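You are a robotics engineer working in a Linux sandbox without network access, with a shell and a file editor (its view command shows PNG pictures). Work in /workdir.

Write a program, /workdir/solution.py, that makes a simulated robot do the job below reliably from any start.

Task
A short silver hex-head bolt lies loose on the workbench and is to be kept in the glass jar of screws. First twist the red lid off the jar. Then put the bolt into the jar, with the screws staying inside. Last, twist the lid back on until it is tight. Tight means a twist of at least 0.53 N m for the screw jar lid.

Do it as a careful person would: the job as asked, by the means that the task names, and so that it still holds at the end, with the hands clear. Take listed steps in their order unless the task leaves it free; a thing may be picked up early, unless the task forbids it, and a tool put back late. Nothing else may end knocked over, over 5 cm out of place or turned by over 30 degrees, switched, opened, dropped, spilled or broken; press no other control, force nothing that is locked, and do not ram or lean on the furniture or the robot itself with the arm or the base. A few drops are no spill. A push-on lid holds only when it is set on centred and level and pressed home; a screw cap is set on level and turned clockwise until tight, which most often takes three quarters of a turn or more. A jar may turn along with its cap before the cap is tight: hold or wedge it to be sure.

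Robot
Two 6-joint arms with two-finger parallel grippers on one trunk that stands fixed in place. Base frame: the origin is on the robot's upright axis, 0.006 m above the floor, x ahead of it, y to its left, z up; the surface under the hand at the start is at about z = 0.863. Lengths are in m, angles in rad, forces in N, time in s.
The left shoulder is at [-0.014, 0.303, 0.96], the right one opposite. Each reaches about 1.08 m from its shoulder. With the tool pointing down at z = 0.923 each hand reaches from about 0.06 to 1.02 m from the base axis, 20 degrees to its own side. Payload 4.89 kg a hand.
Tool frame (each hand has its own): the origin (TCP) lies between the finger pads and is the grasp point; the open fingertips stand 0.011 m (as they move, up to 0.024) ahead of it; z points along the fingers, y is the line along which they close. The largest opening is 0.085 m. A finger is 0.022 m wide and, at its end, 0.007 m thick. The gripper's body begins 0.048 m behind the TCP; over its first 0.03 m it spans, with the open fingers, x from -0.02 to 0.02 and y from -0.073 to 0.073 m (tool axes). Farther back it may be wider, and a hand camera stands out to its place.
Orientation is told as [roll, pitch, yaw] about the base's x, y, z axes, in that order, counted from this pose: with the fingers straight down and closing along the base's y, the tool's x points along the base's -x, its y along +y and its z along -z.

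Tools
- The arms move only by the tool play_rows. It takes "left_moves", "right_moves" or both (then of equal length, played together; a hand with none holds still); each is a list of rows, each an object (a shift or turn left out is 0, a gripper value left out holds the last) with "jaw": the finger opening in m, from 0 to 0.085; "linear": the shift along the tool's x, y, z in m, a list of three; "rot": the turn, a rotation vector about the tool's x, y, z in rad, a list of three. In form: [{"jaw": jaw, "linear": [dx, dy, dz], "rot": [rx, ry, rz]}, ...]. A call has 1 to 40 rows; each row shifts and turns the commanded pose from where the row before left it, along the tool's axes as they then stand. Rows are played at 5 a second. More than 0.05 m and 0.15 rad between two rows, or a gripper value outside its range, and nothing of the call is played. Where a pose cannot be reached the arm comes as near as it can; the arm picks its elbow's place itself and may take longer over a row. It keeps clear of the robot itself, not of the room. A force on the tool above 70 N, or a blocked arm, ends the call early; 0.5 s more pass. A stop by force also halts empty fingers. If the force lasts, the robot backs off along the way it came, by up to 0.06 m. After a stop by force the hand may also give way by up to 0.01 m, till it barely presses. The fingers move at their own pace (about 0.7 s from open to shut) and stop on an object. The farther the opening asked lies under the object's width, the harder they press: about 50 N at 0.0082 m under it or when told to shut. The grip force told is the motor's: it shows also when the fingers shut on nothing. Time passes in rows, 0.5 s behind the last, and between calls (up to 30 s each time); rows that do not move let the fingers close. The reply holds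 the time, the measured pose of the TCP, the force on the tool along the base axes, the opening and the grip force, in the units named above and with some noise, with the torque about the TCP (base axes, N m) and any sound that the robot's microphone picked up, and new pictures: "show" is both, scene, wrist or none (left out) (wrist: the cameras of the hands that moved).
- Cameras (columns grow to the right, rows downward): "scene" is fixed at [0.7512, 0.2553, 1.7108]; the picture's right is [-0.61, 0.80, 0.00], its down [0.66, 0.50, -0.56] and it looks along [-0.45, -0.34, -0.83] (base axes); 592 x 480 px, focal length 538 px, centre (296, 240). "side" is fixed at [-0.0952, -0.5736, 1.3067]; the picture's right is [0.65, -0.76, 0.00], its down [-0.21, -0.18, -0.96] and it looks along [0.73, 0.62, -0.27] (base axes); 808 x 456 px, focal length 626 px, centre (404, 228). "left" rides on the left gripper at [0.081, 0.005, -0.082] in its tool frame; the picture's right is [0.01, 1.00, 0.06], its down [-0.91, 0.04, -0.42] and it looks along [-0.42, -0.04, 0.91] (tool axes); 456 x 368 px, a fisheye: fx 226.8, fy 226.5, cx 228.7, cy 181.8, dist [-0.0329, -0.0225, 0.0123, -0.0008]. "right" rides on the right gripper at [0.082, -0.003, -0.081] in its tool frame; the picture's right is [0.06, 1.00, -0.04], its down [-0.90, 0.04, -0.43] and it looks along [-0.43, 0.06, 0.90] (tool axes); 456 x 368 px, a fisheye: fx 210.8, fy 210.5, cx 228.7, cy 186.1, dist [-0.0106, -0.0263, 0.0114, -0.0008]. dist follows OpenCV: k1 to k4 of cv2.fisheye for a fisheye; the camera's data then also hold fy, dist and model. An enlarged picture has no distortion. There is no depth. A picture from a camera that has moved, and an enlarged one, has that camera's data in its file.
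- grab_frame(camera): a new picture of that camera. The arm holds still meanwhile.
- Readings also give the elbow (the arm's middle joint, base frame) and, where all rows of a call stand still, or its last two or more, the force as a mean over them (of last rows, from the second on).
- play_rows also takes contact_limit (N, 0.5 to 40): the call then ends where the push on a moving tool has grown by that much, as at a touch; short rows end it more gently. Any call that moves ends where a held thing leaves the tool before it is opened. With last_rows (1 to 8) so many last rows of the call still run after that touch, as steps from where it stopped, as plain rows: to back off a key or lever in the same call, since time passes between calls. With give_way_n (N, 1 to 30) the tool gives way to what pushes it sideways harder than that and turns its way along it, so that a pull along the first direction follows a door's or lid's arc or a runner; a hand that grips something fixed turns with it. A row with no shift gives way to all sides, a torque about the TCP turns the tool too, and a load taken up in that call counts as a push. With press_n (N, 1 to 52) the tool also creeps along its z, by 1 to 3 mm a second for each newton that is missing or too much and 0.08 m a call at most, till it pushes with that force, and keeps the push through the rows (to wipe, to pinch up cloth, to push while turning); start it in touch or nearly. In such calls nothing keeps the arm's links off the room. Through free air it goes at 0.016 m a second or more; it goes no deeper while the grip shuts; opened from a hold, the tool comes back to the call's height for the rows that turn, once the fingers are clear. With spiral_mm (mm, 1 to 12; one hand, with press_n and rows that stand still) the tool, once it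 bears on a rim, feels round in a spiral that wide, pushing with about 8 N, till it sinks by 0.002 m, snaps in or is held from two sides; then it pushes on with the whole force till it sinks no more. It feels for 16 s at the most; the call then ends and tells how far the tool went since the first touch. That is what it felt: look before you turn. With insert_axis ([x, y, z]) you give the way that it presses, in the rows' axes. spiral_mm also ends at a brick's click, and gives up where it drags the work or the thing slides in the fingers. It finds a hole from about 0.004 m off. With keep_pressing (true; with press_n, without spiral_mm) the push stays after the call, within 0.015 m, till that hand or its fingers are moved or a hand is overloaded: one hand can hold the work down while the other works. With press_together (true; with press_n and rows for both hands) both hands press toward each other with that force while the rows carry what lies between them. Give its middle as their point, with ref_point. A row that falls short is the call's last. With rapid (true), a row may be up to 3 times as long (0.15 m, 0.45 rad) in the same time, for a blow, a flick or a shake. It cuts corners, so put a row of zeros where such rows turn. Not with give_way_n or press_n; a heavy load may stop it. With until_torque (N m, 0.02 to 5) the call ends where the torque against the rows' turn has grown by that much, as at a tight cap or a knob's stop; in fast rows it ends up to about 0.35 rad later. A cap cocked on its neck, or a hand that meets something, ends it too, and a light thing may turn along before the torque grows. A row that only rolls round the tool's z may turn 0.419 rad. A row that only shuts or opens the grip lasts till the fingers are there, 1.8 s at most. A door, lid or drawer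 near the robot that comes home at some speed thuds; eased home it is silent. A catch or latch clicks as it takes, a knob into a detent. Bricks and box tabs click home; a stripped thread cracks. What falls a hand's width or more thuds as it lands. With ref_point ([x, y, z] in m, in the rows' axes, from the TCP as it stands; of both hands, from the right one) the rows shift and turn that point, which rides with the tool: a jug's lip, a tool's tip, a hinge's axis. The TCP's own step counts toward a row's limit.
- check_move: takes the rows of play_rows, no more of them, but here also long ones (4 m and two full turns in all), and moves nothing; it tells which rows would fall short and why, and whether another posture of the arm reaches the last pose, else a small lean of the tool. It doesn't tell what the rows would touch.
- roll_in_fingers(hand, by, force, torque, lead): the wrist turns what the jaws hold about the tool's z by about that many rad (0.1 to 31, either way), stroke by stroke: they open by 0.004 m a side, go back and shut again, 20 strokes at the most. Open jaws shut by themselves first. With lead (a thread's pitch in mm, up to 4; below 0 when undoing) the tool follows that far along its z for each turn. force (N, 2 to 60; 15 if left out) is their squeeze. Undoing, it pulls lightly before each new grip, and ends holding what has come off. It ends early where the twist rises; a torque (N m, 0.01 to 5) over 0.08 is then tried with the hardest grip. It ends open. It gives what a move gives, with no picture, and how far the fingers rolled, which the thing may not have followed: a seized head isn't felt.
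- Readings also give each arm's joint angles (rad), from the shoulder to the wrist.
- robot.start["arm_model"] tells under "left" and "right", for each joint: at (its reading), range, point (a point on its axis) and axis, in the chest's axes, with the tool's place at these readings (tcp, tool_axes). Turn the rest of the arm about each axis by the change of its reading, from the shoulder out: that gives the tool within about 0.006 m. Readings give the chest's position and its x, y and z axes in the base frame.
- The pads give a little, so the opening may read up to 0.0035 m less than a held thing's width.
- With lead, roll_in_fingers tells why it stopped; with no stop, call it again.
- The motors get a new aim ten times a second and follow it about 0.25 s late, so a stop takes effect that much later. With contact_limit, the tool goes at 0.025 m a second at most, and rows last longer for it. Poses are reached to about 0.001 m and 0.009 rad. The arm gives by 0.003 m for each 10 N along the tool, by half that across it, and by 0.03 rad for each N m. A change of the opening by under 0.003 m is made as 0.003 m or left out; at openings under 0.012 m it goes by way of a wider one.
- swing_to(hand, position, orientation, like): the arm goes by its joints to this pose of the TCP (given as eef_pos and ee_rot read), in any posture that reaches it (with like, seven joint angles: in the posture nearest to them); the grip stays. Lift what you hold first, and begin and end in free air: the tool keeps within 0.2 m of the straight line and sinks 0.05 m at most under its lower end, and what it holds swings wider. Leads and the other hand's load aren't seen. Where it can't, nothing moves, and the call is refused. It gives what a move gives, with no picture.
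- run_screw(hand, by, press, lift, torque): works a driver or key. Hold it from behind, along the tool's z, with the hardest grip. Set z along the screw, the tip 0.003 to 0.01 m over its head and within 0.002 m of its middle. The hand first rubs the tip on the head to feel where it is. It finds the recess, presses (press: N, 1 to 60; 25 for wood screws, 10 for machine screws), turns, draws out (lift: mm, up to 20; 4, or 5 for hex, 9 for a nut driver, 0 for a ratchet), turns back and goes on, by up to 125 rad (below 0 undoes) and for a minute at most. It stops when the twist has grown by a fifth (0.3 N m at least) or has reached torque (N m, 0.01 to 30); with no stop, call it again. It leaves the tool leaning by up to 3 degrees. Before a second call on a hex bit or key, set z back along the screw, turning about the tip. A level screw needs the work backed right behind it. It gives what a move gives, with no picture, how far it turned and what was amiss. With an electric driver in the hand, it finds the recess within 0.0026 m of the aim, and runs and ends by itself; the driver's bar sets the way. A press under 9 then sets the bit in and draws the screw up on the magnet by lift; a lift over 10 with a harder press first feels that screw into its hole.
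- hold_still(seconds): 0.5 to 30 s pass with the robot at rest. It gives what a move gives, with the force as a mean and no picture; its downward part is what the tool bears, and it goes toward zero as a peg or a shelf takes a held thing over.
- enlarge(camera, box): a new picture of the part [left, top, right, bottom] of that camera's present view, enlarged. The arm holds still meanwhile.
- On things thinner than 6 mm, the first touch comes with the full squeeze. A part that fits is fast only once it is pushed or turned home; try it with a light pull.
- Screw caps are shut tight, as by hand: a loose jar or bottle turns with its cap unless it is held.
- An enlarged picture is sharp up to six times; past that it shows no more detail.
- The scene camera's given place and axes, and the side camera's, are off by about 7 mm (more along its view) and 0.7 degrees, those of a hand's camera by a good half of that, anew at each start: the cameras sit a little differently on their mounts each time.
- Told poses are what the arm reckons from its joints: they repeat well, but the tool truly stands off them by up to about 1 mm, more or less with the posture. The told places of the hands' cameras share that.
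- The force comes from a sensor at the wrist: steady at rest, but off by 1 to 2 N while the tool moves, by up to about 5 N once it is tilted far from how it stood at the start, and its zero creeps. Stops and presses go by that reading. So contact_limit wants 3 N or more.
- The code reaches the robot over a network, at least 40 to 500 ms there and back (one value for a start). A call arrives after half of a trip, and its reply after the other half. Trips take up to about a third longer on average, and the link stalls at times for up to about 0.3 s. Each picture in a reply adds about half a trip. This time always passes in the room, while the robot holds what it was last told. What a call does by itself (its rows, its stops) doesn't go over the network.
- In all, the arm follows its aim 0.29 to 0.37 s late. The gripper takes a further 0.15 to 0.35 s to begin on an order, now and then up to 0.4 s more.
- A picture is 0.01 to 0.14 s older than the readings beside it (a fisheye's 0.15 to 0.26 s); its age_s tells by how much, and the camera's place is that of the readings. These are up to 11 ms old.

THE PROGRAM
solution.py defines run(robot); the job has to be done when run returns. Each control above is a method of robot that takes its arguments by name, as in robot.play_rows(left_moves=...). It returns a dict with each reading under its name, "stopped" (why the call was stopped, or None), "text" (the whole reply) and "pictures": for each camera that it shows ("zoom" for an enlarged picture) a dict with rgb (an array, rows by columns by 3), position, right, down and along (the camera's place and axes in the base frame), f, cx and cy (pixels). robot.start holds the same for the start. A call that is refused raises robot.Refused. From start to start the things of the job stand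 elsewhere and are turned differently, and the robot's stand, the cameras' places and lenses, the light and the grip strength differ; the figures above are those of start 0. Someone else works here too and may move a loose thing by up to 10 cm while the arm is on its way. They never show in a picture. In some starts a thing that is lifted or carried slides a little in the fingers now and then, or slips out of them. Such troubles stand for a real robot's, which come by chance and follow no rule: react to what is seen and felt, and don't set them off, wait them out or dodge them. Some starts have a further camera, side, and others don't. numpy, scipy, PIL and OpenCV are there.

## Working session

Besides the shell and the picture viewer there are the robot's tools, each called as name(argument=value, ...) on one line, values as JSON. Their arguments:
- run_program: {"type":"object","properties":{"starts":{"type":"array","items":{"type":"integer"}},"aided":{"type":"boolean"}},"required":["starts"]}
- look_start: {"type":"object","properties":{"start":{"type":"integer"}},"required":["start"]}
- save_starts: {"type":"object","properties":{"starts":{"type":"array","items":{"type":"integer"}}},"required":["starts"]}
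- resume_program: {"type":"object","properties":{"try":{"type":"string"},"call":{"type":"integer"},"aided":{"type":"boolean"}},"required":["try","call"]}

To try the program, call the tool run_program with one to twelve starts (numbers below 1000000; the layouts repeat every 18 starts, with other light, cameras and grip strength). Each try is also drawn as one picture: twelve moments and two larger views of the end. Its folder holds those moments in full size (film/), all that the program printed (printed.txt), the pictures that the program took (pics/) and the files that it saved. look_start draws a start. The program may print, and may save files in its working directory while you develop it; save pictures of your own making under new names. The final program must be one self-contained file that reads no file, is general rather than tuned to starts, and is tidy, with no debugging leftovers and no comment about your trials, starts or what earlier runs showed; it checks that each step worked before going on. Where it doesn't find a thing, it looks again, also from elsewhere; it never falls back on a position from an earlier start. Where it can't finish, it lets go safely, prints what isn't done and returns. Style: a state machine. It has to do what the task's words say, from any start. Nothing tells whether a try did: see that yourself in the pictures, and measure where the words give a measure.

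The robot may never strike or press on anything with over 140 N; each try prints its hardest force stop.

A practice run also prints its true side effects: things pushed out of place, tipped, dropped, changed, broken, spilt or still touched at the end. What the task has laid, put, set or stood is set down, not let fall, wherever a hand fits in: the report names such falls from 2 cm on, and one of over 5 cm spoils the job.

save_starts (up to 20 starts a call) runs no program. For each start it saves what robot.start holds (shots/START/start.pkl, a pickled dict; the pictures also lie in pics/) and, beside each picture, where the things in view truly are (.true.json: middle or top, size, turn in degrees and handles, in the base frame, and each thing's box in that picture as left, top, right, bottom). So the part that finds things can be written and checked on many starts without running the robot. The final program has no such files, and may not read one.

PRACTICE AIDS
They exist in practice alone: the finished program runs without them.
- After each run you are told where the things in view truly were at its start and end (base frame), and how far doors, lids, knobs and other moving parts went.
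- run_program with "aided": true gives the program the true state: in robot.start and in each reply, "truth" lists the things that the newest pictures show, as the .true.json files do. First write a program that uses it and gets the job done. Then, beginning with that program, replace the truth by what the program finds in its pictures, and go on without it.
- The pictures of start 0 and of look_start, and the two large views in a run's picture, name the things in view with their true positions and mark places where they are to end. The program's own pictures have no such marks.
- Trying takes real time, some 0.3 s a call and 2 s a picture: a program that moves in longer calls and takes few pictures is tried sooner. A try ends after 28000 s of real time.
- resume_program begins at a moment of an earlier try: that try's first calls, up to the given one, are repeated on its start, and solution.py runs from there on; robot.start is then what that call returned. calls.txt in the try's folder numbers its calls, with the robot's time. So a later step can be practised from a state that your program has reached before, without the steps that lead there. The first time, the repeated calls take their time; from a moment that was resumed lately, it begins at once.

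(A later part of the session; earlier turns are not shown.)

run_program(starts=[20,21,23,24,26,27,28,29,31,32,33,48], aided=true)

```text
start 20: the program ran to its end; ended at 345 s after 165 calls; force stops 0; side effects: none; picture: runs/024_start20/film.png
truly, at the start (base frame, m): screw jar middle [0.501, 0.032, 0.92], turned 70.0 degrees; short hex bolt middle [0.677, 0.156, 0.88], turned 160.0 degrees; screw jar lid middle [0.501, 0.032, 0.965], turned 70.0 degrees; steel nail middle [0.788, 0.405, 0.934], slid to 0.0 (shut 0.0, open 0.021); copper nail middle [0.781, 0.474, 0.934], slid to 0.0 (shut 0.0, open 0.021); nailing block middle [0.784, 0.439, 0.896], turned 96.0 degrees
truly, at the end (base frame, m): screw jar middle [0.501, 0.034, 0.92], turned 68.0 degrees; short hex bolt middle [0.499, 0.043, 0.904], turned 144.0 degrees; screw jar lid middle [0.501, 0.034, 0.965], turned 149.0 degrees; beech block middle [0.806, 0.039, 0.891], turned 10.0 degrees; oak block middle [0.815, -0.05, 0.891], turned 8.0 degrees
truly, parts that move: steel nail slides from 0 (shut) to 21 (open) mm: 0 at the start, 0 to 0 on the way, 0 at the end; copper nail slides from 0 (shut) to 21 (open) mm: 0 at the start, 0 to 0 on the way, 0 at the end; joiner bench bit drawer slides from 0 (shut) to 336 (open) mm: 0 at the start, 0 to 0 on the way, 0 at the end; joiner bench marking drawer slides from 0 (shut) to 336 (open) mm: 0 at the start, 0 to 0 on the way, 0 at the end; walnut peg slides from 0 (shut) to 21 (open) mm: 0 at the start, 0 to 0 on the way, 0 at the end
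Done: the bolt is in the jar and the lid is tight.

start 21: the program ran to its end; ended at 409 s after 190 calls; force stops 0; side effects: none; picture: runs/024_start21/film.png
truly, at the start (base frame, m): screw jar middle [0.487, -0.042, 0.916], turned -4.0 degrees; short hex bolt middle [0.543, 0.345, 0.876], turned 102.0 degrees; screw jar lid middle [0.487, -0.042, 0.961], turned -4.0 degrees; steel nail middle [0.735, 0.346, 0.93], slid to 0.0 (shut 0.0, open 0.021); copper nail middle [0.732, 0.416, 0.93], slid to 0.0 (shut 0.0, open 0.021); nailing block middle [0.733, 0.381, 0.892], turned 93.0 degrees; oak block middle [0.738, -0.109, 0.887], turned 4.0 degrees; beech block middle [0.733, -0.02, 0.887], turned 7.0 degrees; pine block middle [0.742, -0.199, 0.887], turned -3.0 degrees; cork sanding block middle [0.707, -0.301, 0.883], turned 13.0 degrees; joiner mallet middle [0.874, 0.079, 0.895], turned 178.0 degrees; cross-pein hammer middle [0.873, 0.222, 0.88], turned -174.0 degrees
truly, at the end (base frame, m): screw jar middle [0.486, -0.043, 0.916], turned -4.0 degrees; short hex bolt middle [0.491, -0.035, 0.894], turned 94.0 degrees; screw jar lid middle [0.486, -0.043, 0.961], turned 35.0 degrees; beech block middle [0.733, -0.02, 0.887], turned 7.0 degrees; oak block middle [0.738, -0.109, 0.887], turned 4.0 degrees; pine block middle [0.742, -0.199, 0.887], turned -3.0 degrees; cork sanding block middle [0.707, -0.301, 0.883], turned 13.0 degrees
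truly, parts that move: steel nail slides from 0 (shut) to 21 (open) mm: 0 at the start, 0 to 0 on the way, 0 at the end; copper nail slides from 0 (shut) to 21 (open) mm: 0 at the start, 0 to 0 on the way, 0 at the end; cordless screwdriver bit turns from 0 (shut) to 360 (open) degrees: -0 at the start, -0 to -0 on the way, -0 at the end; joiner bench bit drawer slides from 0 (shut) to 336 (open) mm: 0 at the start, 0 to 0 on the way, 0 at the end; joiner bench fixings drawer slides from 0 (shut) to 336 (open) mm: 0 at the start, 0 to 0 on the way, 0 at the end; joiner bench marking drawer slides from 0 (shut) to 336 (open) mm: 0 at the start, 0 to 0 on the way, 0 at the end; zinc hinge screw head turns from 0 (shut) to 2880 (open) degrees: 0 at the start, 0 to 0 on the way, 0 at the end; zinc hinge screw slides from 0 (shut) to 16 (open) mm: 0 at the start, 0 to 0 on the way, 0 at the end
Done: the bolt is in the jar and the lid is tight.

start 23: the program ran to its end; ended at 471 s after 219 calls; force stops 0; side effects: none; picture: runs/024_start23/film.png
truly, at the start (base frame, m): screw jar middle [0.529, 0.017, 0.917], turned -99.0 degrees; short hex bolt middle [0.534, 0.183, 0.876], turned -110.0 degrees; screw jar lid middle [0.529, 0.017, 0.962], turned -99.0 degrees
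truly, at the end (base frame, m): screw jar middle [0.529, 0.016, 0.917], turned -103.0 degrees; short hex bolt middle [0.522, 0.013, 0.902], turned -174.0 degrees; screw jar lid middle [0.529, 0.016, 0.962], turned -54.0 degrees; beech block middle [0.801, -0.159, 0.888], turned 3.0 degrees
truly, parts that move: steel nail slides from 0 (shut) to 21 (open) mm: 0 at the start, 0 to 0 on the way, 0 at the end; joiner bench bit drawer slides from 0 (shut) to 336 (open) mm: 0 at the start, 0 to 0 on the way, 0 at the end; copper nail slides from 0 (shut) to 21 (open) mm: 0 at the start, 0 to 0 on the way, 0 at the end; joiner bench fixings drawer slides from 0 (shut) to 336 (open) mm: 0 at the start, 0 to 0 on the way, 0 at the end; joiner bench marking drawer slides from 0 (shut) to 336 (open) mm: 0 at the start, 0 to 0 on the way, 0 at the end
Done: the bolt is in the jar and the lid is tight.

start 24: the program ran to its end; ended at 875 s after 373 calls; force stops 0; side effects: none; picture: runs/024_start24/film.png
truly, at the start (base frame, m): screw jar middle [0.587, 0.004, 0.925], turned 162.0 degrees; short hex bolt middle [0.617, 0.187, 0.884], turned 169.0 degrees; copper nail middle [0.662, 0.34, 0.938], slid to 0.0 (shut 0.0, open 0.021); steel nail middle [0.716, 0.295, 0.938], slid to 0.0 (shut 0.0, open 0.021); screw jar lid middle [0.587, 0.004, 0.97], turned 162.0 degrees; nailing block middle [0.689, 0.318, 0.901], turned 140.0 degrees
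truly, at the end (base frame, m): 
truly, parts that move: copper nail slides from 0 (shut) to 21 (open) mm: 0 at the start, 0 to 0 on the way, 0 at the end; steel nail slides from 0 (shut) to 21 (open) mm: 0 at the start, 0 to 0 on the way, 0 at the end; joiner bench bit drawer slides from 0 (shut) to 336 (open) mm: 0 at the start, 0 to 0 on the way, 0 at the end; cordless screwdriver bit turns from 0 (shut) to 360 (open) degrees: -0 at the start, -0 to -0 on the way, -0 at the end; small wedge drawer slides from 0 (shut) to 115 (open) mm: 0 at the start, 0 to 0 on the way, 0 at the end; walnut peg slides from 0 (shut) to 21 (open) mm: 0 at the start, 0 to 0 on the way, 0 at the end; small knob drawer slides from 0 (shut) to 115 (open) mm: 0 at the start, 0 to 0 on the way, 0 at the end; small jig knob drawer slides from 0 (shut) to 115 (open) mm: 0 at the start, 0 to 0 on the way, 0 at the end
Stopped because the step 'look into jar' keeps failing. Not done: tightening the lid.

start 26: the program ran to its end; ended at 386 s after 186 calls; force stops 0; side effects: none; picture: runs/024_start26/film.png
truly, at the start (base frame, m): screw jar middle [0.399, -0.143, 0.918], turned 90.0 degrees; short hex bolt middle [0.488, -0.045, 0.877], turned 70.0 degrees; cordless screwdriver bit middle [0.684, -0.433, 1.034], turned to -0.0 degrees (shut 0.0, open 360.0); cork sanding block middle [0.562, -0.359, 0.885], turned 9.0 degrees; wooden smoothing plane middle [0.617, -0.56, 0.924], turned 94.0 degrees; pine block middle [0.592, -0.257, 0.889], turned 4.0 degrees; screw jar lid middle [0.399, -0.143, 0.963], turned 90.0 degrees; cordless drill bit middle [0.658, -0.704, 1.034], turned to 0.0 degrees (shut 0.0, open 360.0); cordless screwdriver trigger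 middle [0.806, -0.508, 0.99], slid to -0.0 (shut 0.0, open 0.008); cordless screwdriver middle [0.792, -0.5, 0.964], turned 149.0 degrees; oak block middle [0.588, -0.168, 0.889], turned 2.0 degrees; panel pins box middle [0.938, -0.433, 1.239], turned -88.0 degrees; wood screws box middle [0.951, -0.325, 1.244], turned -97.0 degrees; chalk line powder tin middle [0.945, -0.528, 1.233], turned -76.0 degrees
truly, at the end (base frame, m): screw jar middle [0.399, -0.142, 0.918], turned 88.0 degrees; short hex bolt middle [0.39, -0.145, 0.901], turned -145.0 degrees; screw jar lid middle [0.399, -0.142, 0.963], turned 128.0 degrees; oak block middle [0.588, -0.168, 0.889], turned 2.0 degrees; pine block middle [0.592, -0.257, 0.889], turned 4.0 degrees; beech block middle [0.61, -0.08, 0.889], turned 2.0 degrees; steel nail middle [0.639, 0.284, 0.931], slid to 0.0 (shut 0.0, open 0.021); cork sanding block middle [0.562, -0.359, 0.885], turned 9.0 degrees; nailing block middle [0.64, 0.319, 0.894], turned 89.0 degrees
truly, parts that move: cordless screwdriver bit turns from 0 (shut) to 360 (open) degrees: -0 at the start, -0 to -0 on the way, -0 at the end; cordless drill bit turns from 0 (shut) to 360 (open) degrees: 0 at the start, 0 to 0 on the way, 0 at the end; cordless screwdriver trigger slides from 0 (shut) to 8 (open) mm: -0 at the start, -0 to -0 on the way, -0 at the end; steel nail slides from 0 (shut) to 21 (open) mm: 0 at the start, 0 to 0 on the way, 0 at the end; copper nail slides from 0 (shut) to 21 (open) mm: 0 at the start, 0 to 0 on the way, 0 at the end; joiner bench bit drawer slides from 0 (shut) to 336 (open) mm: 0 at the start, 0 to 0 on the way, 0 at the end; joiner bench fixings drawer slides from 0 (shut) to 336 (open) mm: 0 at the start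, 0 to 0 on the way, 0 at the end; joiner bench marking drawer slides from 0 (shut) to 336 (open) mm: 0 at the start, 0 to 0 on the way, 0 at the end
Done: the bolt is in the jar and the lid is tight.

start 27: the program ran to its end; ended at 504 s after 268 calls; force stops 0; side effects: none; picture: runs/024_start27/film.png
truly, at the start (base frame, m): screw jar middle [0.595, -0.142, 0.91], turned 152.0 degrees; short hex bolt middle [0.415, 0.299, 0.869], turned 176.0 degrees; screw jar lid middle [0.595, -0.142, 0.955], turned 152.0 degrees
truly, at the end (base frame, m): screw jar middle [0.595, -0.143, 0.91], turned 152.0 degrees; short hex bolt middle [0.596, -0.134, 0.893], turned 95.0 degrees; screw jar lid middle [0.595, -0.143, 0.955], turned -177.0 degrees; pine block middle [0.732, -0.162, 0.881], turned 1.0 degrees; cork sanding block middle [0.703, -0.265, 0.877], turned 16.0 degrees; oak block middle [0.711, -0.07, 0.881], turned 9.0 degrees; beech block middle [0.713, 0.017, 0.881], turned 10.0 degrees; cordless screwdriver bit middle [0.833, -0.323, 1.026], turned to -0.0 degrees (shut 0.0, open 360.0); steel nail middle [0.694, 0.382, 0.924], slid to 0.0 (shut 0.0, open 0.021); wooden smoothing plane middle [0.784, -0.458, 0.916], turned 101.0 degrees; copper nail middle [0.686, 0.452, 0.924], slid to 0.0 (shut 0.0, open 0.021); joiner mallet middle [0.847, 0.123, 0.889], turned -179.0 degrees
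truly, parts that move: steel nail slides from 0 (shut) to 21 (open) mm: 0 at the start, 0 to 0 on the way, 0 at the end; cordless screwdriver bit turns from 0 (shut) to 360 (open) degrees: -0 at the start, -0 to -0 on the way, -0 at the end; cordless screwdriver trigger slides from 0 (shut) to 8 (open) mm: -0 at the start, -0 to -0 on the way, -0 at the end; joiner bench bit drawer slides from 0 (shut) to 336 (open) mm: 0 at the start, 0 to 0 on the way, 0 at the end; joiner bench fixings drawer slides from 0 (shut) to 336 (open) mm: 0 at the start, 0 to 0 on the way, 0 at the end; copper nail slides from 0 (shut) to 21 (open) mm: 0 at the start, 0 to 0 on the way, 0 at the end; zinc hinge screw head turns from 0 (shut) to 2880 (open) degrees: 0 at the start, 0 to 0 on the way, 0 at the end; zinc hinge screw slides from 0 (shut) to 16 (open) mm: 0 at the start, 0 to 0 on the way, 0 at the end
Done: the bolt is in the jar and the lid is tight.

start 28: the program ran to its end; ended at 472 s after 235 calls; force stops 0; side effects: none; picture: runs/024_start28/film.png
truly, at the start (base frame, m): screw jar middle [0.456, -0.045, 0.926], turned 46.0 degrees; short hex bolt middle [0.597, 0.288, 0.885], turned 163.0 degrees; screw jar lid middle [0.456, -0.045, 0.971], turned 46.0 degrees; steel nail middle [0.785, 0.333, 0.94], slid to 0.0 (shut 0.0, open 0.021); copper nail middle [0.789, 0.403, 0.94], slid to 0.0 (shut 0.0, open 0.021); nailing block middle [0.787, 0.368, 0.902], turned 87.0 degrees; joiner mallet middle [0.834, 0.061, 0.992], turned -8.0 degrees
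truly, at the end (base frame, m): screw jar middle [0.44, -0.042, 0.926], turned 39.0 degrees; short hex bolt middle [0.437, -0.034, 0.908], turned 143.0 degrees; screw jar lid middle [0.44, -0.042, 0.971], turned 76.0 degrees; oak block middle [0.738, -0.12, 0.897], turned -2.0 degrees; pine block middle [0.733, -0.21, 0.897], turned -9.0 degrees
truly, parts that move: steel nail slides from 0 (shut) to 21 (open) mm: 0 at the start, 0 to 0 on the way, 0 at the end; copper nail slides from 0 (shut) to 21 (open) mm: 0 at the start, 0 to 0 on the way, 0 at the end; cordless screwdriver bit turns from 0 (shut) to 360 (open) degrees: -0 at the start, -0 to -0 on the way, -0 at the end; joiner bench bit drawer slides from 0 (shut) to 336 (open) mm: 0 at the start, 0 to 0 on the way, 0 at the end; joiner bench fixings drawer slides from 0 (shut) to 336 (open) mm: 0 at the start, 0 to 0 on the way, 0 at the end; joiner bench marking drawer slides from 0 (shut) to 336 (open) mm: 0 at the start, 0 to 0 on the way, 0 at the end; zinc hinge screw head turns from 0 (shut) to 2880 (open) degrees: 0 at the start, 0 to 0 on the way, 0 at the end; zinc hinge screw slides from 0 (shut) to 16 (open) mm: 0 at the start, 0 to 0 on the way, 0 at the end
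Done: the bolt is in the jar and the lid is tight.

start 29: the program ran to its end; ended at 407 s after 214 calls; force stops 0; side effects: none; picture: runs/024_start29/film.png
truly, at the start (base frame, m): screw jar middle [0.462, -0.19, 0.923], turned -172.0 degrees; short hex bolt middle [0.596, 0.393, 0.882], turned 130.0 degrees; screw jar lid middle [0.462, -0.19, 0.968], turned -172.0 degrees; cordless screwdriver bit middle [0.828, -0.395, 1.039], turned to -0.0 degrees (shut 0.0, open 360.0); cork sanding block middle [0.709, -0.316, 0.89], turned 7.0 degrees; pine block middle [0.755, -0.219, 0.894], turned -9.0 degrees; nailing block middle [0.808, 0.359, 0.899], turned 87.0 degrees
truly, at the end (base frame, m): screw jar middle [0.461, -0.191, 0.923], turned -171.0 degrees; short hex bolt middle [0.463, -0.182, 0.907], turned 70.0 degrees; screw jar lid middle [0.461, -0.191, 0.968], turned -22.0 degrees; cork sanding block middle [0.709, -0.316, 0.89], turned 7.0 degrees; pine block middle [0.755, -0.219, 0.894], turned -9.0 degrees; oak block middle [0.76, -0.129, 0.894], turned -2.0 degrees
truly, parts that move: cordless screwdriver bit turns from 0 (shut) to 360 (open) degrees: -0 at the start, -0 to -0 on the way, -0 at the end; joiner bench bit drawer slides from 0 (shut) to 336 (open) mm: 0 at the start, 0 to 0 on the way, 0 at the end; joiner bench fixings drawer slides from 0 (shut) to 336 (open) mm: 0 at the start, 0 to 0 on the way, 0 at the end; joiner bench marking drawer slides from 0 (shut) to 336 (open) mm: 0 at the start, 0 to 0 on the way, 0 at the end; beech marking gauge stem slides from -40 (shut) to 40 (open) mm: 0 at the start, 0 to 0 on the way, 0 at the end; walnut peg slides from 0 (shut) to 21 (open) mm: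 0 at the start, 0 to 0 on the way, 0 at the end; zinc hinge screw head turns from 0 (shut) to 2880 (open) degrees: 0 at the start, 0 to 0 on the way, 0 at the end; zinc hinge screw slides from 0 (shut) to 16 (open) mm: 0 at the start, 0 to 0 on the way, 0 at the end
Done: the bolt is in the jar and the lid is tight.

start 31: the program ran to its end; ended at 360 s after 291 calls; force stops 0; side effects: none; picture: runs/024_start31/film.png
truly, at the start (base frame, m): screw jar middle [0.619, -0.341, 0.918], turned 129.0 degrees; short hex bolt middle [0.534, 0.265, 0.877], turned -81.0 degrees; screw jar lid middle [0.619, -0.341, 0.963], turned 129.0 degrees
truly, at the end (base frame, m): screw jar middle [0.619, -0.34, 0.918], turned 129.0 degrees; short hex bolt middle [0.496, -0.117, 0.876], turned -131.0 degrees; cork sanding block middle [0.76, -0.442, 0.885], turned 10.0 degrees; pine block middle [0.8, -0.342, 0.889], turned -6.0 degrees; oak block middle [0.8, -0.252, 0.889], turned 1.0 degrees; cordless screwdriver bit middle [0.883, -0.513, 1.034], turned to -0.0 degrees (shut 0.0, open 360.0); screw jar lid middle [0.568, -0.048, 0.876], turned -96.0 degrees; beech block middle [0.8, -0.162, 0.889], turned 4.0 degrees
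truly, parts that move: cordless screwdriver bit turns from 0 (shut) to 360 (open) degrees: -0 at the start, -0 to -0 on the way, -0 at the end; joiner bench fixings drawer slides from 0 (shut) to 336 (open) mm: 0 at the start, 0 to 0 on the way, 0 at the end; joiner bench bit drawer slides from 0 (shut) to 336 (open) mm: 0 at the start, 0 to 0 on the way, 0 at the end; steel nail slides from 0 (shut) to 21 (open) mm: 0 at the start, 0 to 0 on the way, 0 at the end; copper nail slides from 0 (shut) to 21 (open) mm: 0 at the start, 0 to 0 on the way, 0 at the end; joiner bench marking drawer slides from 0 (shut) to 336 (open) mm: 0 at the start, 0 to 0 on the way, 0 at the end
Stopped because the step 'locate bolt' keeps failing. Not done: putting the bolt in, tightening the lid.

start 32: the program ran to its end; ended at 183 s after 102 calls; force stops 0; side effects: short hex bolt on the floor; picture: runs/024_start32/film.png
truly, at the start (base frame, m): screw jar middle [0.51, 0.02, 0.927], turned 69.0 degrees; short hex bolt middle [0.487, 0.269, 0.886], turned -173.0 degrees; screw jar lid middle [0.51, 0.02, 0.972], turned 69.0 degrees; steel nail middle [0.787, 0.298, 0.94], slid to 0.0 (shut 0.0, open 0.021); nailing block middle [0.785, 0.333, 0.903], turned 93.0 degrees
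truly, at the end (base frame, m): screw jar middle [0.51, 0.02, 0.927], turned 68.0 degrees; short hex bolt middle [-0.231, 0.443, 0.013], turned 137.0 degrees; screw jar lid middle [0.738, 0.123, 0.885], turned -19.0 degrees; beech block middle [0.79, -0.068, 0.898], turned 7.0 degrees
truly, parts that move: steel nail slides from 0 (shut) to 21 (open) mm: 0 at the start, 0 to 0 on the way, 0 at the end; joiner bench bit drawer slides from 0 (shut) to 336 (open) mm: 0 at the start, 0 to 0 on the way, 0 at the end; copper nail slides from 0 (shut) to 21 (open) mm: 0 at the start, 0 to 0 on the way, 0 at the end; joiner bench marking drawer slides from 0 (shut) to 336 (open) mm: 0 at the start, 0 to 0 on the way, 0 at the end
Stopped because the left hand can't get its camera over the place. Not done: putting the bolt in, tightening the lid.

start 33: the program ran to its end; ended at 352 s after 184 calls; force stops 0; side effects: none; picture: runs/024_start33/film.png
truly, at the start (base frame, m): screw jar middle [0.502, -0.105, 0.926], turned -56.0 degrees; short hex bolt middle [0.558, -0.004, 0.885], turned 56.0 degrees; screw jar lid middle [0.502, -0.105, 0.971], turned -56.0 degrees
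truly, at the end (base frame, m): screw jar middle [0.502, -0.105, 0.926], turned -56.0 degrees; short hex bolt middle [0.498, -0.097, 0.911], turned 135.0 degrees; screw jar lid middle [0.502, -0.105, 0.971], turned 0.0 degrees; beech block middle [0.805, -0.171, 0.897], turned 4.0 degrees
truly, parts that move: joiner bench bit drawer slides from 0 (shut) to 336 (open) mm: 0 at the start, 0 to 0 on the way, 0 at the end; steel nail slides from 0 (shut) to 21 (open) mm: 0 at the start, 0 to 0 on the way, 0 at the end; copper nail slides from 0 (shut) to 21 (open) mm: 0 at the start, 0 to 0 on the way, 0 at the end; joiner bench marking drawer slides from 0 (shut) to 336 (open) mm: 0 at the start, 0 to 0 on the way, 0 at the end; walnut peg slides from 0 (shut) to 21 (open) mm: 0 at the start, 0 to 0 on the way, 0 at the end
Done: the bolt is in the jar and the lid is tight.

start 48: the program ran to its end; ended at 398 s after 211 calls; force stops 0; side effects: none; picture: runs/024_start48/film.png
truly, at the start (base frame, m): screw jar middle [0.484, -0.305, 0.911], turned 177.0 degrees; short hex bolt middle [0.592, 0.24, 0.87], turned -109.0 degrees; screw jar lid middle [0.484, -0.305, 0.956], turned 177.0 degrees; cordless screwdriver bit middle [0.794, -0.511, 1.027], turned to -0.0 degrees (shut 0.0, open 360.0); cork sanding block middle [0.676, -0.431, 0.878], turned 6.0 degrees; pine block middle [0.723, -0.334, 0.882], turned -10.0 degrees; oak block middle [0.729, -0.244, 0.882], turned -3.0 degrees
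truly, at the end (base frame, m): screw jar middle [0.482, -0.306, 0.911], turned 174.0 degrees; short hex bolt middle [0.477, -0.297, 0.897], turned 110.0 degrees; screw jar lid middle [0.482, -0.306, 0.956], turned 144.0 degrees; cork sanding block middle [0.676, -0.431, 0.878], turned 6.0 degrees; pine block middle [0.723, -0.334, 0.882], turned -10.0 degrees; oak block middle [0.729, -0.244, 0.882], turned -3.0 degrees; beech block middle [0.736, -0.154, 0.882], turned 0.0 degrees
truly, parts that move: cordless screwdriver bit turns from 0 (shut) to 360 (open) degrees: -0 at the start, -0 to -0 on the way, -0 at the end; joiner bench fixings drawer slides from 0 (shut) to 336 (open) mm: 0 at the start, 0 to 0 on the way, 0 at the end; joiner bench bit drawer slides from 0 (shut) to 336 (open) mm: 0 at the start, 0 to 0 on the way, 0 at the end; steel nail slides from 0 (shut) to 21 (open) mm: 0 at the start, 0 to 0 on the way, 0 at the end; joiner bench marking drawer slides from 0 (shut) to 336 (open) mm: 0 at the start, 0 to 0 on the way, 0 at the end; walnut peg slides from 0 (shut) to 21 (open) mm: 0 at the start, 0 to 0 on the way, 0 at the end; copper nail slides from 0 (shut) to 21 (open) mm: 0 at the start, 0 to 0 on the way, 0 at the end
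Done: the bolt is in the jar and the lid is tight.
```

```bash
cd /workdir && python3 sm.py 24 | sed "s/!EXTRA #[0-9]* {'the left tool went[^!]*//" | cut -c1-420; grep -h '^lastlook' runs/024_*/log.txt | tr '\n' ' '; grep -h '^letgo \[' runs/024_*/log.txt | awk '{print $NF}' | tr '\n' ' '
```

```text
20 sv mj hj un pk RECOVER SEEK_LID lk lb tb in lk tl tl pk lk hj lk tl se ti fi  tw ['1.13 7 4.79'] seat [4.1] slid [] add ['0.94'] lidMOVED0.06@106 !FAULT drop_park_lid 0.3000 !EXTRA #46 {'heard': 'thud'} None t 343.7 OK
21 sv mj hj un pk lk lb RL lb RL lb tb in RECOVER lk lb lb RL lb tb in lk tl se ti fi  tw ['1.16 6 4.75'] seat [12.0, 12.0, 3.1] slid [] add ['0.11', '1.06'] boltMOVED0.06@58 boltMOVED0.02@114 !FAULT drop_insert_bolt 0.6000 !EXTRA #92 {'heard': 'thud'} None !lag [ 0.0006 -0.0011 -0.0089] t 408.1 OK
23 sv mj hj un pk lk lb RL lb RL lb tb in RECOVER lk lb lb RL lb tb in lk tl se ti fi  tw ['1.11 14 4.84'] seat [3.9] slid [] add ['0.09', '1.02'] boltMOVED0.01@73 !FAULT miss_relay_bolt (0.0, 0.013) !FAULT drop_insert_bolt 0.8000 !lag [-0.0015  0.0039 -0.0009] !lag [-0.003   0.0038 -0.0007] t 469.4 OK
24 sv mj hj un pk lk lb RL lb tb in lk tl se RECOVER SEEK_LID lk tl tl pk lk hj lk tl se pk lk tl se pk lk tl se pk lk tl se pk lk tl se pk lk tl se pk lk tl se pk lk tl se pk lk  tw [] seat [13.1, 13.1, 13.3, 11.1, 11.1, 11.0, 12.3, 12.3, 12.3, 11.9, 11.9, 11.9, 12.0, 12.0, 11.8, 12.1, 12.1, 12.3, 12.0, 12.0, 12.0, 11.9, 11.9, 11.6] slid [[0, 0, -3, -5], [0, 0, -3, -5], [0, 0, -3, -9]] add ['0.93'] lidMOVED0.04@138 
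26 sv mj hj un pk lk lb RL lb tb in RECOVER lk lb lb RL lb tb in lk tl se ti fi  tw ['1.03 16 4.77'] seat [2.4] slid [[0, 0, 1, -26]] add ['0.09', '0.86'] boltMOVED0.14@63 !FAULT drop_insert_bolt 0.7000 !EXTRA #79 {'heard': 'thud'} None t 385.7 OK
27 sv mj hj un pk lk lb RL lb tb RECOVER lk lb tb lb lb tb in RECOVER lk lb tb in RECOVER lk lb lb RL lb tb in RECOVER lk lb tb in lk tl se ti fi  tw ['1.18 6 4.76'] seat [3.4] slid [] add ['0.09', '0.10', '0.08', '0.10', '0.88'] jarMOVED0.03@29 lidMOVED0.03@29 boltMOVED0.08@63 boltMOVED0.09@88 boltMOVED0.11@180 jarMOVED0.03@257 boltMOVED0.03@257 lidMOVED0.03@257 !EXTRA #75 {}  3 (left hand): the held thing left the 
28 sv mj hj un pk lk lb tb lb lb tb in lk tl se RECOVER SEEK_LID lk tl tl pk lk hj lk tl se ti fi  tw ['1.16 19 4.86'] seat [12.3, 11.9, 3.8] slid [] add ['1.09'] boltMOVED0.09@60 lidMOVED0.02@147 jarMOVED0.02@225 boltMOVED0.02@225 lidMOVED0.02@225 !FAULT drop_seat_lid 0.5000 !EXTRA #111 {'heard': 'thud'} None !lag [ 0.0048 -0.0012 -0.008 ] !lag [ 0.0028  0.0002 -0.0029] !lag [-0.0025  0.0016 -0.0048] !lag [-0.0009  
29 sv mj hj un pk lk lb RL lb lb RL lb tb in RECOVER lk lb lb RL lb tb in lk tl se ti fi  tw ['1.17 6 4.76'] seat [3.6] slid [] add ['0.09', '0.86'] boltMOVED0.09@61 boltMOVED0.05@82 boltMOVED0.04@144 !FAULT drop_insert_bolt 0.9500 !EXTRA #97 {'heard': 'thud'} None t 406.1 OK
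31 sv mj hj un pk lk lb tb in RECOVER lk lb lb lb lb lb lb lb lb lb lb lb  tw [] seat [] slid [] add ['0.14'] jarMOVED0.17@29 lidMOVED0.17@29 jarMOVED0.17@286 !FAULT drop_insert_bolt 0.7500 !EXTRA #71 {'heard': 'thud'} None !TROUBLE Traceback (most recent call last): t 359.9 Stopped because the step 'locate bolt' keeps failing. Not done: puttin
32 sv mj hj un pk lk lb tb in RECOVER lk lb lb  tw [] seat [] slid [] add ['0.11'] lidMOVED0.21@67 !FAULT drop_insert_bolt 0.4500 !EXTRA #67 {'heard': 'thud, thud, thud, thud'} None !TROUBLE Traceback (most recent call last): t 183.4 Stopped because the left hand can't get its camera over the place. Not
33 sv mj hj un pk lk lb RL lb tb in RECOVER lk lb tb in lk tl se RECOVER SEEK_LID lk tl se ti fi  tw ['1.09 6 4.77'] seat [1.3] slid [] add ['0.12', '1.07'] !FAULT drop_insert_bolt 0.6500 !EXTRA #85 {}  4 (left hand): the held thing left the tool !FAULT drop_seat_lid 0.3000 !EXTRA #131 {'heard': 'thud'} None t 351.8 OK
48 sv mj hj un pk lk lb RL lb tb in RECOVER lk lb lb RL lb tb in lk tl se ti fi  tw ['1.16 7 4.80'] seat [3.9] slid [] add ['0.10', '1.09'] jarMOVED0.05@29 lidMOVED0.05@29 boltMOVED0.06@69 jarMOVED0.05@200 boltMOVED0.05@200 lidMOVED0.05@200 !FAULT drop_insert_bolt 0.8500 !EXTRA #86 {'heard': 'thud'} None !lag [ 0.003  -0.0005  0.0031] t 397.2 OK
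lastlook 0.0056 lastlook 0.0059 lastlook 0.0054 lastlook 0.0025 lastlook 0.0030 lastlook 0.0182 lastlook 0.0097 lastlook 0.0015 lastlook 0.0081 0.0002] 0.0003] -0.0001] -0.0004] -0.0005] -0.0003] 0.0001] 0.0006] 0.0007] ] ] -0.0005] 0.0004] 0.0016] 0.0013] 0.0009] 0.0009] 0.0011] 0.0003] -0.0005] 0.0002] 0.0007] 0.0007] 0.0013] -0.0004] -0.0015] -0.0015] 
```

```bash
cd /workdir/dev && wc -l p0_head.py p1_kin.py p2_vis.py p3_hand.py p4_job.py && cat p0_head.py p1_kin.py p3_hand.py
```

```text
  111 p0_head.py
   64 p1_kin.py
  360 p2_vis.py
  148 p3_hand.py
  780 p4_job.py
 1463 total
"""Put the loose hex bolt into the jar of screws and screw the lid back on tight.

One hand, the holder, grips the jar from the side. The other, the worker, twists the lid off and
sets it down, takes the bolt so that it hangs head down, lowers it into the jar, and twists the
lid back on.
Lengths are in m, angles in rad, forces in N; places are in the base frame.
"""
import math
from collections import Counter

import cv2
import numpy as np
from scipy.ndimage import map_coordinates, maximum_filter1d
from scipy.optimize import least_squares, minimize
from scipy.spatial.distance import cdist
from scipy.spatial.transform import Rotation

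# Nominal sizes of the things; heights count from the bench top.
BENCH_Z = 0.868
JAR_RADIUS, RING_TOP, SCREWS_TOP = 0.036, 0.085, 0.035
LID_TOP, LID_RADIUS, LID_HEIGHT = 0.102, 0.0305, 0.015
BOLT_LENGTH, SHANK, HEAD, HEAD_LENGTH = 0.047, 0.010, 0.017, 0.007
THREAD_LEAD = 0.004 / (2 * math.pi)
TIGHT, TIGHTEN_TO = 0.53, 1.0

# How the things are taken.
HOLD_HEIGHT, HOLD_DIP, HOLD_STANDOFF, JAR_SHUT = 0.059, 0.05, 0.07, 0.05
LID_GRIP, LID_OPEN, LID_SHUT = 0.009, 0.076, 0.05
BOLT_GRIP, BOLT_LEAN, PLAY = 0.020, 0.85, 0.016
FINGERTIP, FINGER_HALF_WIDTH = 0.024, 0.011
LOOK_HEIGHT = 0.12

# The part of the bench that is searched, and a neutral colour for its wood.
AREA_MIDDLE, AREA_HALF = np.array([0.58, 0.0]), np.array([0.30, 0.62])
WOOD = np.array([200.0, 165.0, 130.0])

UP = np.array([0.0, 0.0, 1.0])
DOWN = np.diag([-1.0, 1.0, -1.0])


class Stuck(Exception):
    """The job can't be carried on."""


class Slipped(Exception):
    """What the worker carried has left its fingers."""


# ---------------------------------------------------------------- geometry

def unit(v):
    return np.asarray(v, float) / np.linalg.norm(v)


def wrap(a):
    return (a + math.pi) % (2 * math.pi) - math.pi


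def heading(a):
    return np.array([math.cos(a), math.sin(a), 0.0])


def at_height(p, z):
    return np.array([p[0], p[1], z])


def apart(a, b):
    """Distance as seen from above."""
    return np.linalg.norm(np.asarray(a)[..., :2] - np.asarray(b)[..., :2], axis=-1)


def turn(vector):
    """Rotation matrix of a rotation vector."""
    return cv2.Rodrigues(np.asarray(vector, float))[0]


def turn_between(a, b):
    """Rotation vector, in the axes of a, that turns a into b."""
    return Rotation.from_matrix(a.T @ b).as_rotvec()


def tool_axes(yaw, lean=0.0):
    """Fingers down, camera opposite to the heading yaw; the wrist then leans over toward that heading."""
    return turn(UP * yaw) @ turn([0, lean, 0]) @ DOWN


def fingertip(opening):
    """How far the fingertips stand ahead of the TCP; they swing back as they open."""
    return FINGERTIP - 0.013 * ((opening - 0.01) / 0.075) ** 2


def gap_between(a, b):
    """Least distance between two sets of balls, each ball given as x, y, z, radius."""
    return np.min(cdist(a[:, :3], b[:, :3]) - a[:, 3:] - b[:, 3])


def stands(bolt):
    """A bolt is given as x, y, z and the heading from head to tip, which is nan if it stands on its head."""
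    return math.isnan(bolt[3])


def bolt_balls(bolt):
    steps = np.outer([0.0, 0.018, 0.036], UP) if stands(bolt) else np.outer([-0.018, 0.0, 0.018], heading(bolt[3]))
    return np.c_[bolt[:3] + steps, [0.009, 0.006, 0.006]]


def lid_balls(top):
    radius = LID_HEIGHT / 2
    return np.array([[*(top - UP * radius + (LID_RADIUS - radius) * heading(a)), radius] for a in np.arange(12) * math.pi / 6])


class Kinematics:
    """Closed-form kinematics of one arm, from the robot's own arm model."""

    def __init__(self, model, chest, chest_axes):
        axes = np.array(chest_axes, float).T
        self.at = np.array(model["at"], float)
        self.range = np.array(model["range"], float)
        self.point = np.array(model["point"]) @ axes.T + chest
        self.axis = np.array(model["axis"]) @ axes.T
        self.tcp = axes @ model["tcp"] + chest
        self.tool = axes @ np.array(model["tool_axes"]).T
        p, a = self.point, self.axis
        self.across = unit(a[1] * [1, 1, 0])
        self.out = np.cross(self.across, UP)
        self.upper = self.in_plane(p[3] - p[1])
        self.fore = self.in_plane(p[4] - p[3])
        self.offset = (p[5] - p[0]) @ self.across
        self.link = (p[6] - p[5]) @ a[5]
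        self.length = (self.tcp - p[5]) @ self.tool[:, 2]

    def in_plane(self, v):
        return complex(v @ self.out, v[2])

    def forward(self, q):
        """Points on the joint axes, the TCP and the tool axes at these readings."""
        R, t, points = np.eye(3), np.zeros(3), []
        for p, a, d in zip(self.point, self.axis, np.asarray(q) - self.at):
            points.append(R @ p + t)
            step = turn(a * d)
            R, t = R @ step, t + R @ (p - step @ p)
        return np.array(points), R @ self.tcp + t, R @ self.tool

    def inverse(self, position, R, flip=1):
        """Readings for a pose with the elbow up, or None; flip picks one of the two wrist postures."""
        a = self.axis
        wrist = position - self.length * R[:, 2] - self.point[0]
        radius = math.hypot(wrist[0], wrist[1])
        if radius < abs(self.offset) + 0.02:
            return None
        pan = math.atan2(wrist[1], wrist[0]) - math.asin(self.offset / radius) - math.atan2(self.out[1], self.out[0])
        back = turn(-UP * pan)
        wrist, R = back @ wrist, back @ R
        link = np.cross(self.across, R[:, 2])
        if np.linalg.norm(link) < 1e-3:
            return None
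        link = unit(link) * flip * np.sign(np.cross(self.across, self.tool[:, 2]) @ a[5])
        goal = self.in_plane(wrist - self.link * link)
        bend = (abs(goal) ** 2 - abs(self.upper) ** 2 - abs(self.fore) ** 2) / (2 * abs(self.upper) * abs(self.fore))
        if abs(bend) > 1:
            return None
        elbow = math.acos(bend) + np.angle(self.fore / self.upper)
        shoulder = np.angle((self.upper + self.fore * np.exp(-1j * elbow)) / goal)
        pitch = np.angle(self.in_plane(a[5]) / self.in_plane(link))
        R = turn(-self.across * pitch) @ R
        swing = math.atan2(np.cross(self.tool[:, 2], R[:, 2]) @ a[5], self.tool[:, 2] @ R[:, 2])
        R = turn(-a[5] * swing) @ R
        roll = math.atan2(np.cross(self.tool[:, 0], R[:, 0]) @ a[6], self.tool[:, 0] @ R[:, 0])
        sign = np.sign(a @ self.across)
        q = self.at + [pan * np.sign(a[0][2]), shoulder, 0, elbow * sign[3], (pitch - shoulder - elbow) * sign[4], swing, roll]
        middle = self.range.mean(1)
        q = middle + wrap(q - middle)
        return q if np.all((q >= self.range[:, 0] - 1e-9) & (q <= self.range[:, 1] + 1e-9)) else None


# ---------------------------------------------------------------- moving

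class Hand:
    """One arm with its gripper and camera. It keeps track of the commanded pose, p and R."""

    def __init__(self, robot, readings, side):
        self.robot, self.readings, self.side = robot, readings, side
        self.outward = 1.0 if side == "left" else -1.0
        self.kinematics = Kinematics(readings["arm_model"][side], np.array(readings["chest position"]), readings["chest axes"])
        self.p, self.R = self.measured()
        self.camera = self.R.T @ (np.array(readings["pictures"][side]["position"]) - self.p)
        self.camera_error = np.zeros(3)
        self.calibrated = False
        self.flip = 1
        self.load, self.load_width, self.load_balls = None, 0.0, []

    def read(self, name):
        return np.array(self.readings[f"{self.side}_{name}"], float)

    def measured(self):
        return self.read("eef_pos"), Rotation.from_euler("xyz", self.read("ee_rot")).as_matrix() @ DOWN

    @property
    def joints(self):
        return self.read("joint angles")

    @property
    def width(self):
        return float(self.read("gripper_width"))

    def holds(self, width, tolerance):
        return abs(self.width - width) < tolerance and self.read("grasp_force") > 10

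    def solve(self, p, R, flip=None):
        """Joint readings for a pose that keeps off the joints' ends and the singular postures, or None."""
        q = self.kinematics.inverse(p, R, flip or self.flip)
        if q is None or q[3] < 0.3 or abs(math.sin(q[5])) < 0.35:
            return None
        spare = np.delete(np.minimum(q - self.kinematics.range[:, 0], self.kinematics.range[:, 1] - q), 2)
        return q if spare.min() > 0.04 else None

    def balls(self, q, jaw):
        """The hand, what it carries and the arm as balls (x, y, z, radius)."""
        points, p, R = self.kinematics.forward(q)
        finger = np.array([[0, jaw / 2 + 0.005, 0.008, 0.012], [0, jaw / 2 + 0.008, -0.012, 0.014],
                           [0, jaw / 2 + 0.016, -0.030, 0.018], [0, 0.15 * jaw + 0.04, -0.050, 0.017],
                           [0, 0.08 * jaw + 0.05, -0.070, 0.017], [0, 0.015, -0.068, 0.024]])
        body = [[-0.04, 0, -0.102, 0.026], [self.camera[0], 0, self.camera[2] - 0.016, 0.021],
                [0, 0, -0.12, 0.043], [0, 0, -0.16, 0.043], [0, 0, -0.20, 0.045], [0, 0, -0.25, 0.055]]
        hand = np.array([*body, *finger, *(finger * [1, -1, 1, 1]), *(self.load_balls if self.load else [])])
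        hand[:, :3] = p + hand[:, :3] @ R.T
        inboard = (points[1] - points[0]) * [1, 1, 0]
        links = [(points[4], points[5], 3, 0.058), (points[3], points[4], 9, 0.05), (points[3], points[3] + inboard, 3, 0.075),
                 (points[1], points[3] + inboard, 7, 0.065)]
        return np.vstack([hand] + [np.c_[np.linspace(a, b, n), np.full(n, radius)] for a, b, n, radius in links])

    def follow(self, poses, jaw=None, settle=0, **options):
        """Play one row for each pose. False if the hand didn't get to the last one."""
        poses = list(poses) + [poses[-1]] * settle
        for first in range(0, len(poses), 40):
            part = [(self.p, self.R)] + poses[first:first + 40]
            rows = [{"linear": (R.T @ (p1 - p)).tolist(), "rot": turn_between(R, R1).tolist()}
                    for (p, R), (p1, R1) in zip(part, part[1:])]
            if jaw is not None:
                rows[0]["jaw"] = float(jaw)
            reply = self.robot.play_rows(**{f"{self.side}_moves": rows}, **options)
            self.readings.update(reply)
            if not reply["stopped"] and np.linalg.norm(self.read("eef_pos") - part[-1][0]) > 0.004: note('!lag', self.read("eef_pos") - part[-1][0])  # DEV
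            fell_short = reply["stopped"] or np.linalg.norm(self.read("eef_pos") - part[-1][0]) > 0.012
            self.p, self.R = self.stopping_place(part, rows) if fell_short else part[-1]
            if self.load and not self.holds(self.load_width, 0.006):
                raise Slipped(self.load)
            if fell_short:
                return False
        return True

    def stopping_place(self, poses, rows):
        """After a stop the commanded pose lies on the rows' way, as far along as the tool got."""
        here, axes = self.measured()
        way = [(p + R @ row["linear"] * s, R @ turn(np.multiply(row["rot"], s)))
               for (p, R), row in zip(poses, rows) for s in np.linspace(0, 1, 11)]
        misses = [np.linalg.norm(p - here) + 0.1 * np.linalg.norm(R - axes) for p, R in way]
        return way[np.argmin(misses)] if min(misses) < 0.008 else (here, axes)

    def line_to(self, p, R, step):
        rotation = turn_between(self.R, R)
        count = max(1, math.ceil(np.linalg.norm(p - self.p) / step), math.ceil(np.linalg.norm(rotation) / 0.14))
        return [(self.p + (p - self.p) * s, self.R @ turn(rotation * s)) for s in np.arange(1, count + 1) / count]

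    def move(self, p, R=None, step=0.03, **options):
        return self.follow(self.line_to(p, self.R if R is None else R, step), **options)

    def feel(self, p, limit=4.0):
        """Move gently; False if something is in the way."""
        return self.move(p, step=0.004, contact_limit=limit)

    def touch_down(self, lowest):
        """Sink slowly until something is touched; False if nothing is down to that height."""
        return not self.move(at_height(self.p, lowest), step=0.0015, contact_limit=3.0)

    def feel_round(self):
        """Bearing lightly on a rim, feel round in a spiral for the place where the load sinks."""
        self.follow([(self.p, self.R)], settle=2, press_n=6.0, spiral_mm=6.0, insert_axis=(-UP @ self.R).tolist())
        self.p, self.R = self.measured()

    def rise(self, by, **options):
        return self.move(self.p + UP * by, step=0.015, **options)

    def true_up(self):
        """At rest in free air, take out any difference between the commanded and the measured pose."""
        (p, R), (here, axes) = (self.p, self.R), self.measured()
        if np.linalg.norm(here - p) > 0.001 or np.linalg.norm(turn_between(axes, R)) > 0.008:
            self.p, self.R = here, axes
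            self.move(p, R, settle=2)

    def twist(self, angle, step, **options):
        """Turn clockwise about the tool's z, following the jar's thread."""
        parts = np.linspace(0, angle, math.ceil(abs(angle) / step) + 1)[1:]
        return self.follow([(self.p - UP * THREAD_LEAD * a, self.R @ turn([0, 0, a])) for a in parts], **options)

    def room_to_twist(self, sense, q=None):
        """How far the last joint lets the tool turn clockwise (sense 1) or the other way (sense -1)."""
        k = self.kinematics
        roll = (self.joints if q is None else q)[6]
        return k.range[6, 1] - roll if sense * (k.axis[6] @ k.tool[:, 2]) > 0 else roll - k.range[6, 0]

    def set_jaw(self, opening):
        self.load = None
        self.follow([(self.p, self.R)], jaw=opening, settle=2)

    def carry(self, thing, balls):
        self.load, self.load_width = thing, self.width
        self.load_balls = np.c_[(balls[:, :3] - self.p) @ self.R, balls[:, 3]]

    def swing(self, p, R, flip):
        """Go to a pose by the joints, which can also turn the wrist over."""
        q = self.kinematics.inverse(p, R, flip)
        orientation = Rotation.from_matrix(R @ DOWN).as_euler("xyz").tolist()
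        self.readings.update(self.robot.swing_to(hand=self.side, position=p.tolist(), orientation=orientation, like=q.tolist()))
        self.p, self.R, self.flip = p, R, flip
        self.follow([(p, R)])
        self.true_up()

    def picture(self):
        data = self.robot.grab_frame(camera=self.side)["pictures"][self.side]
        return View(self.side, data, self.R @ self.camera_error)
```

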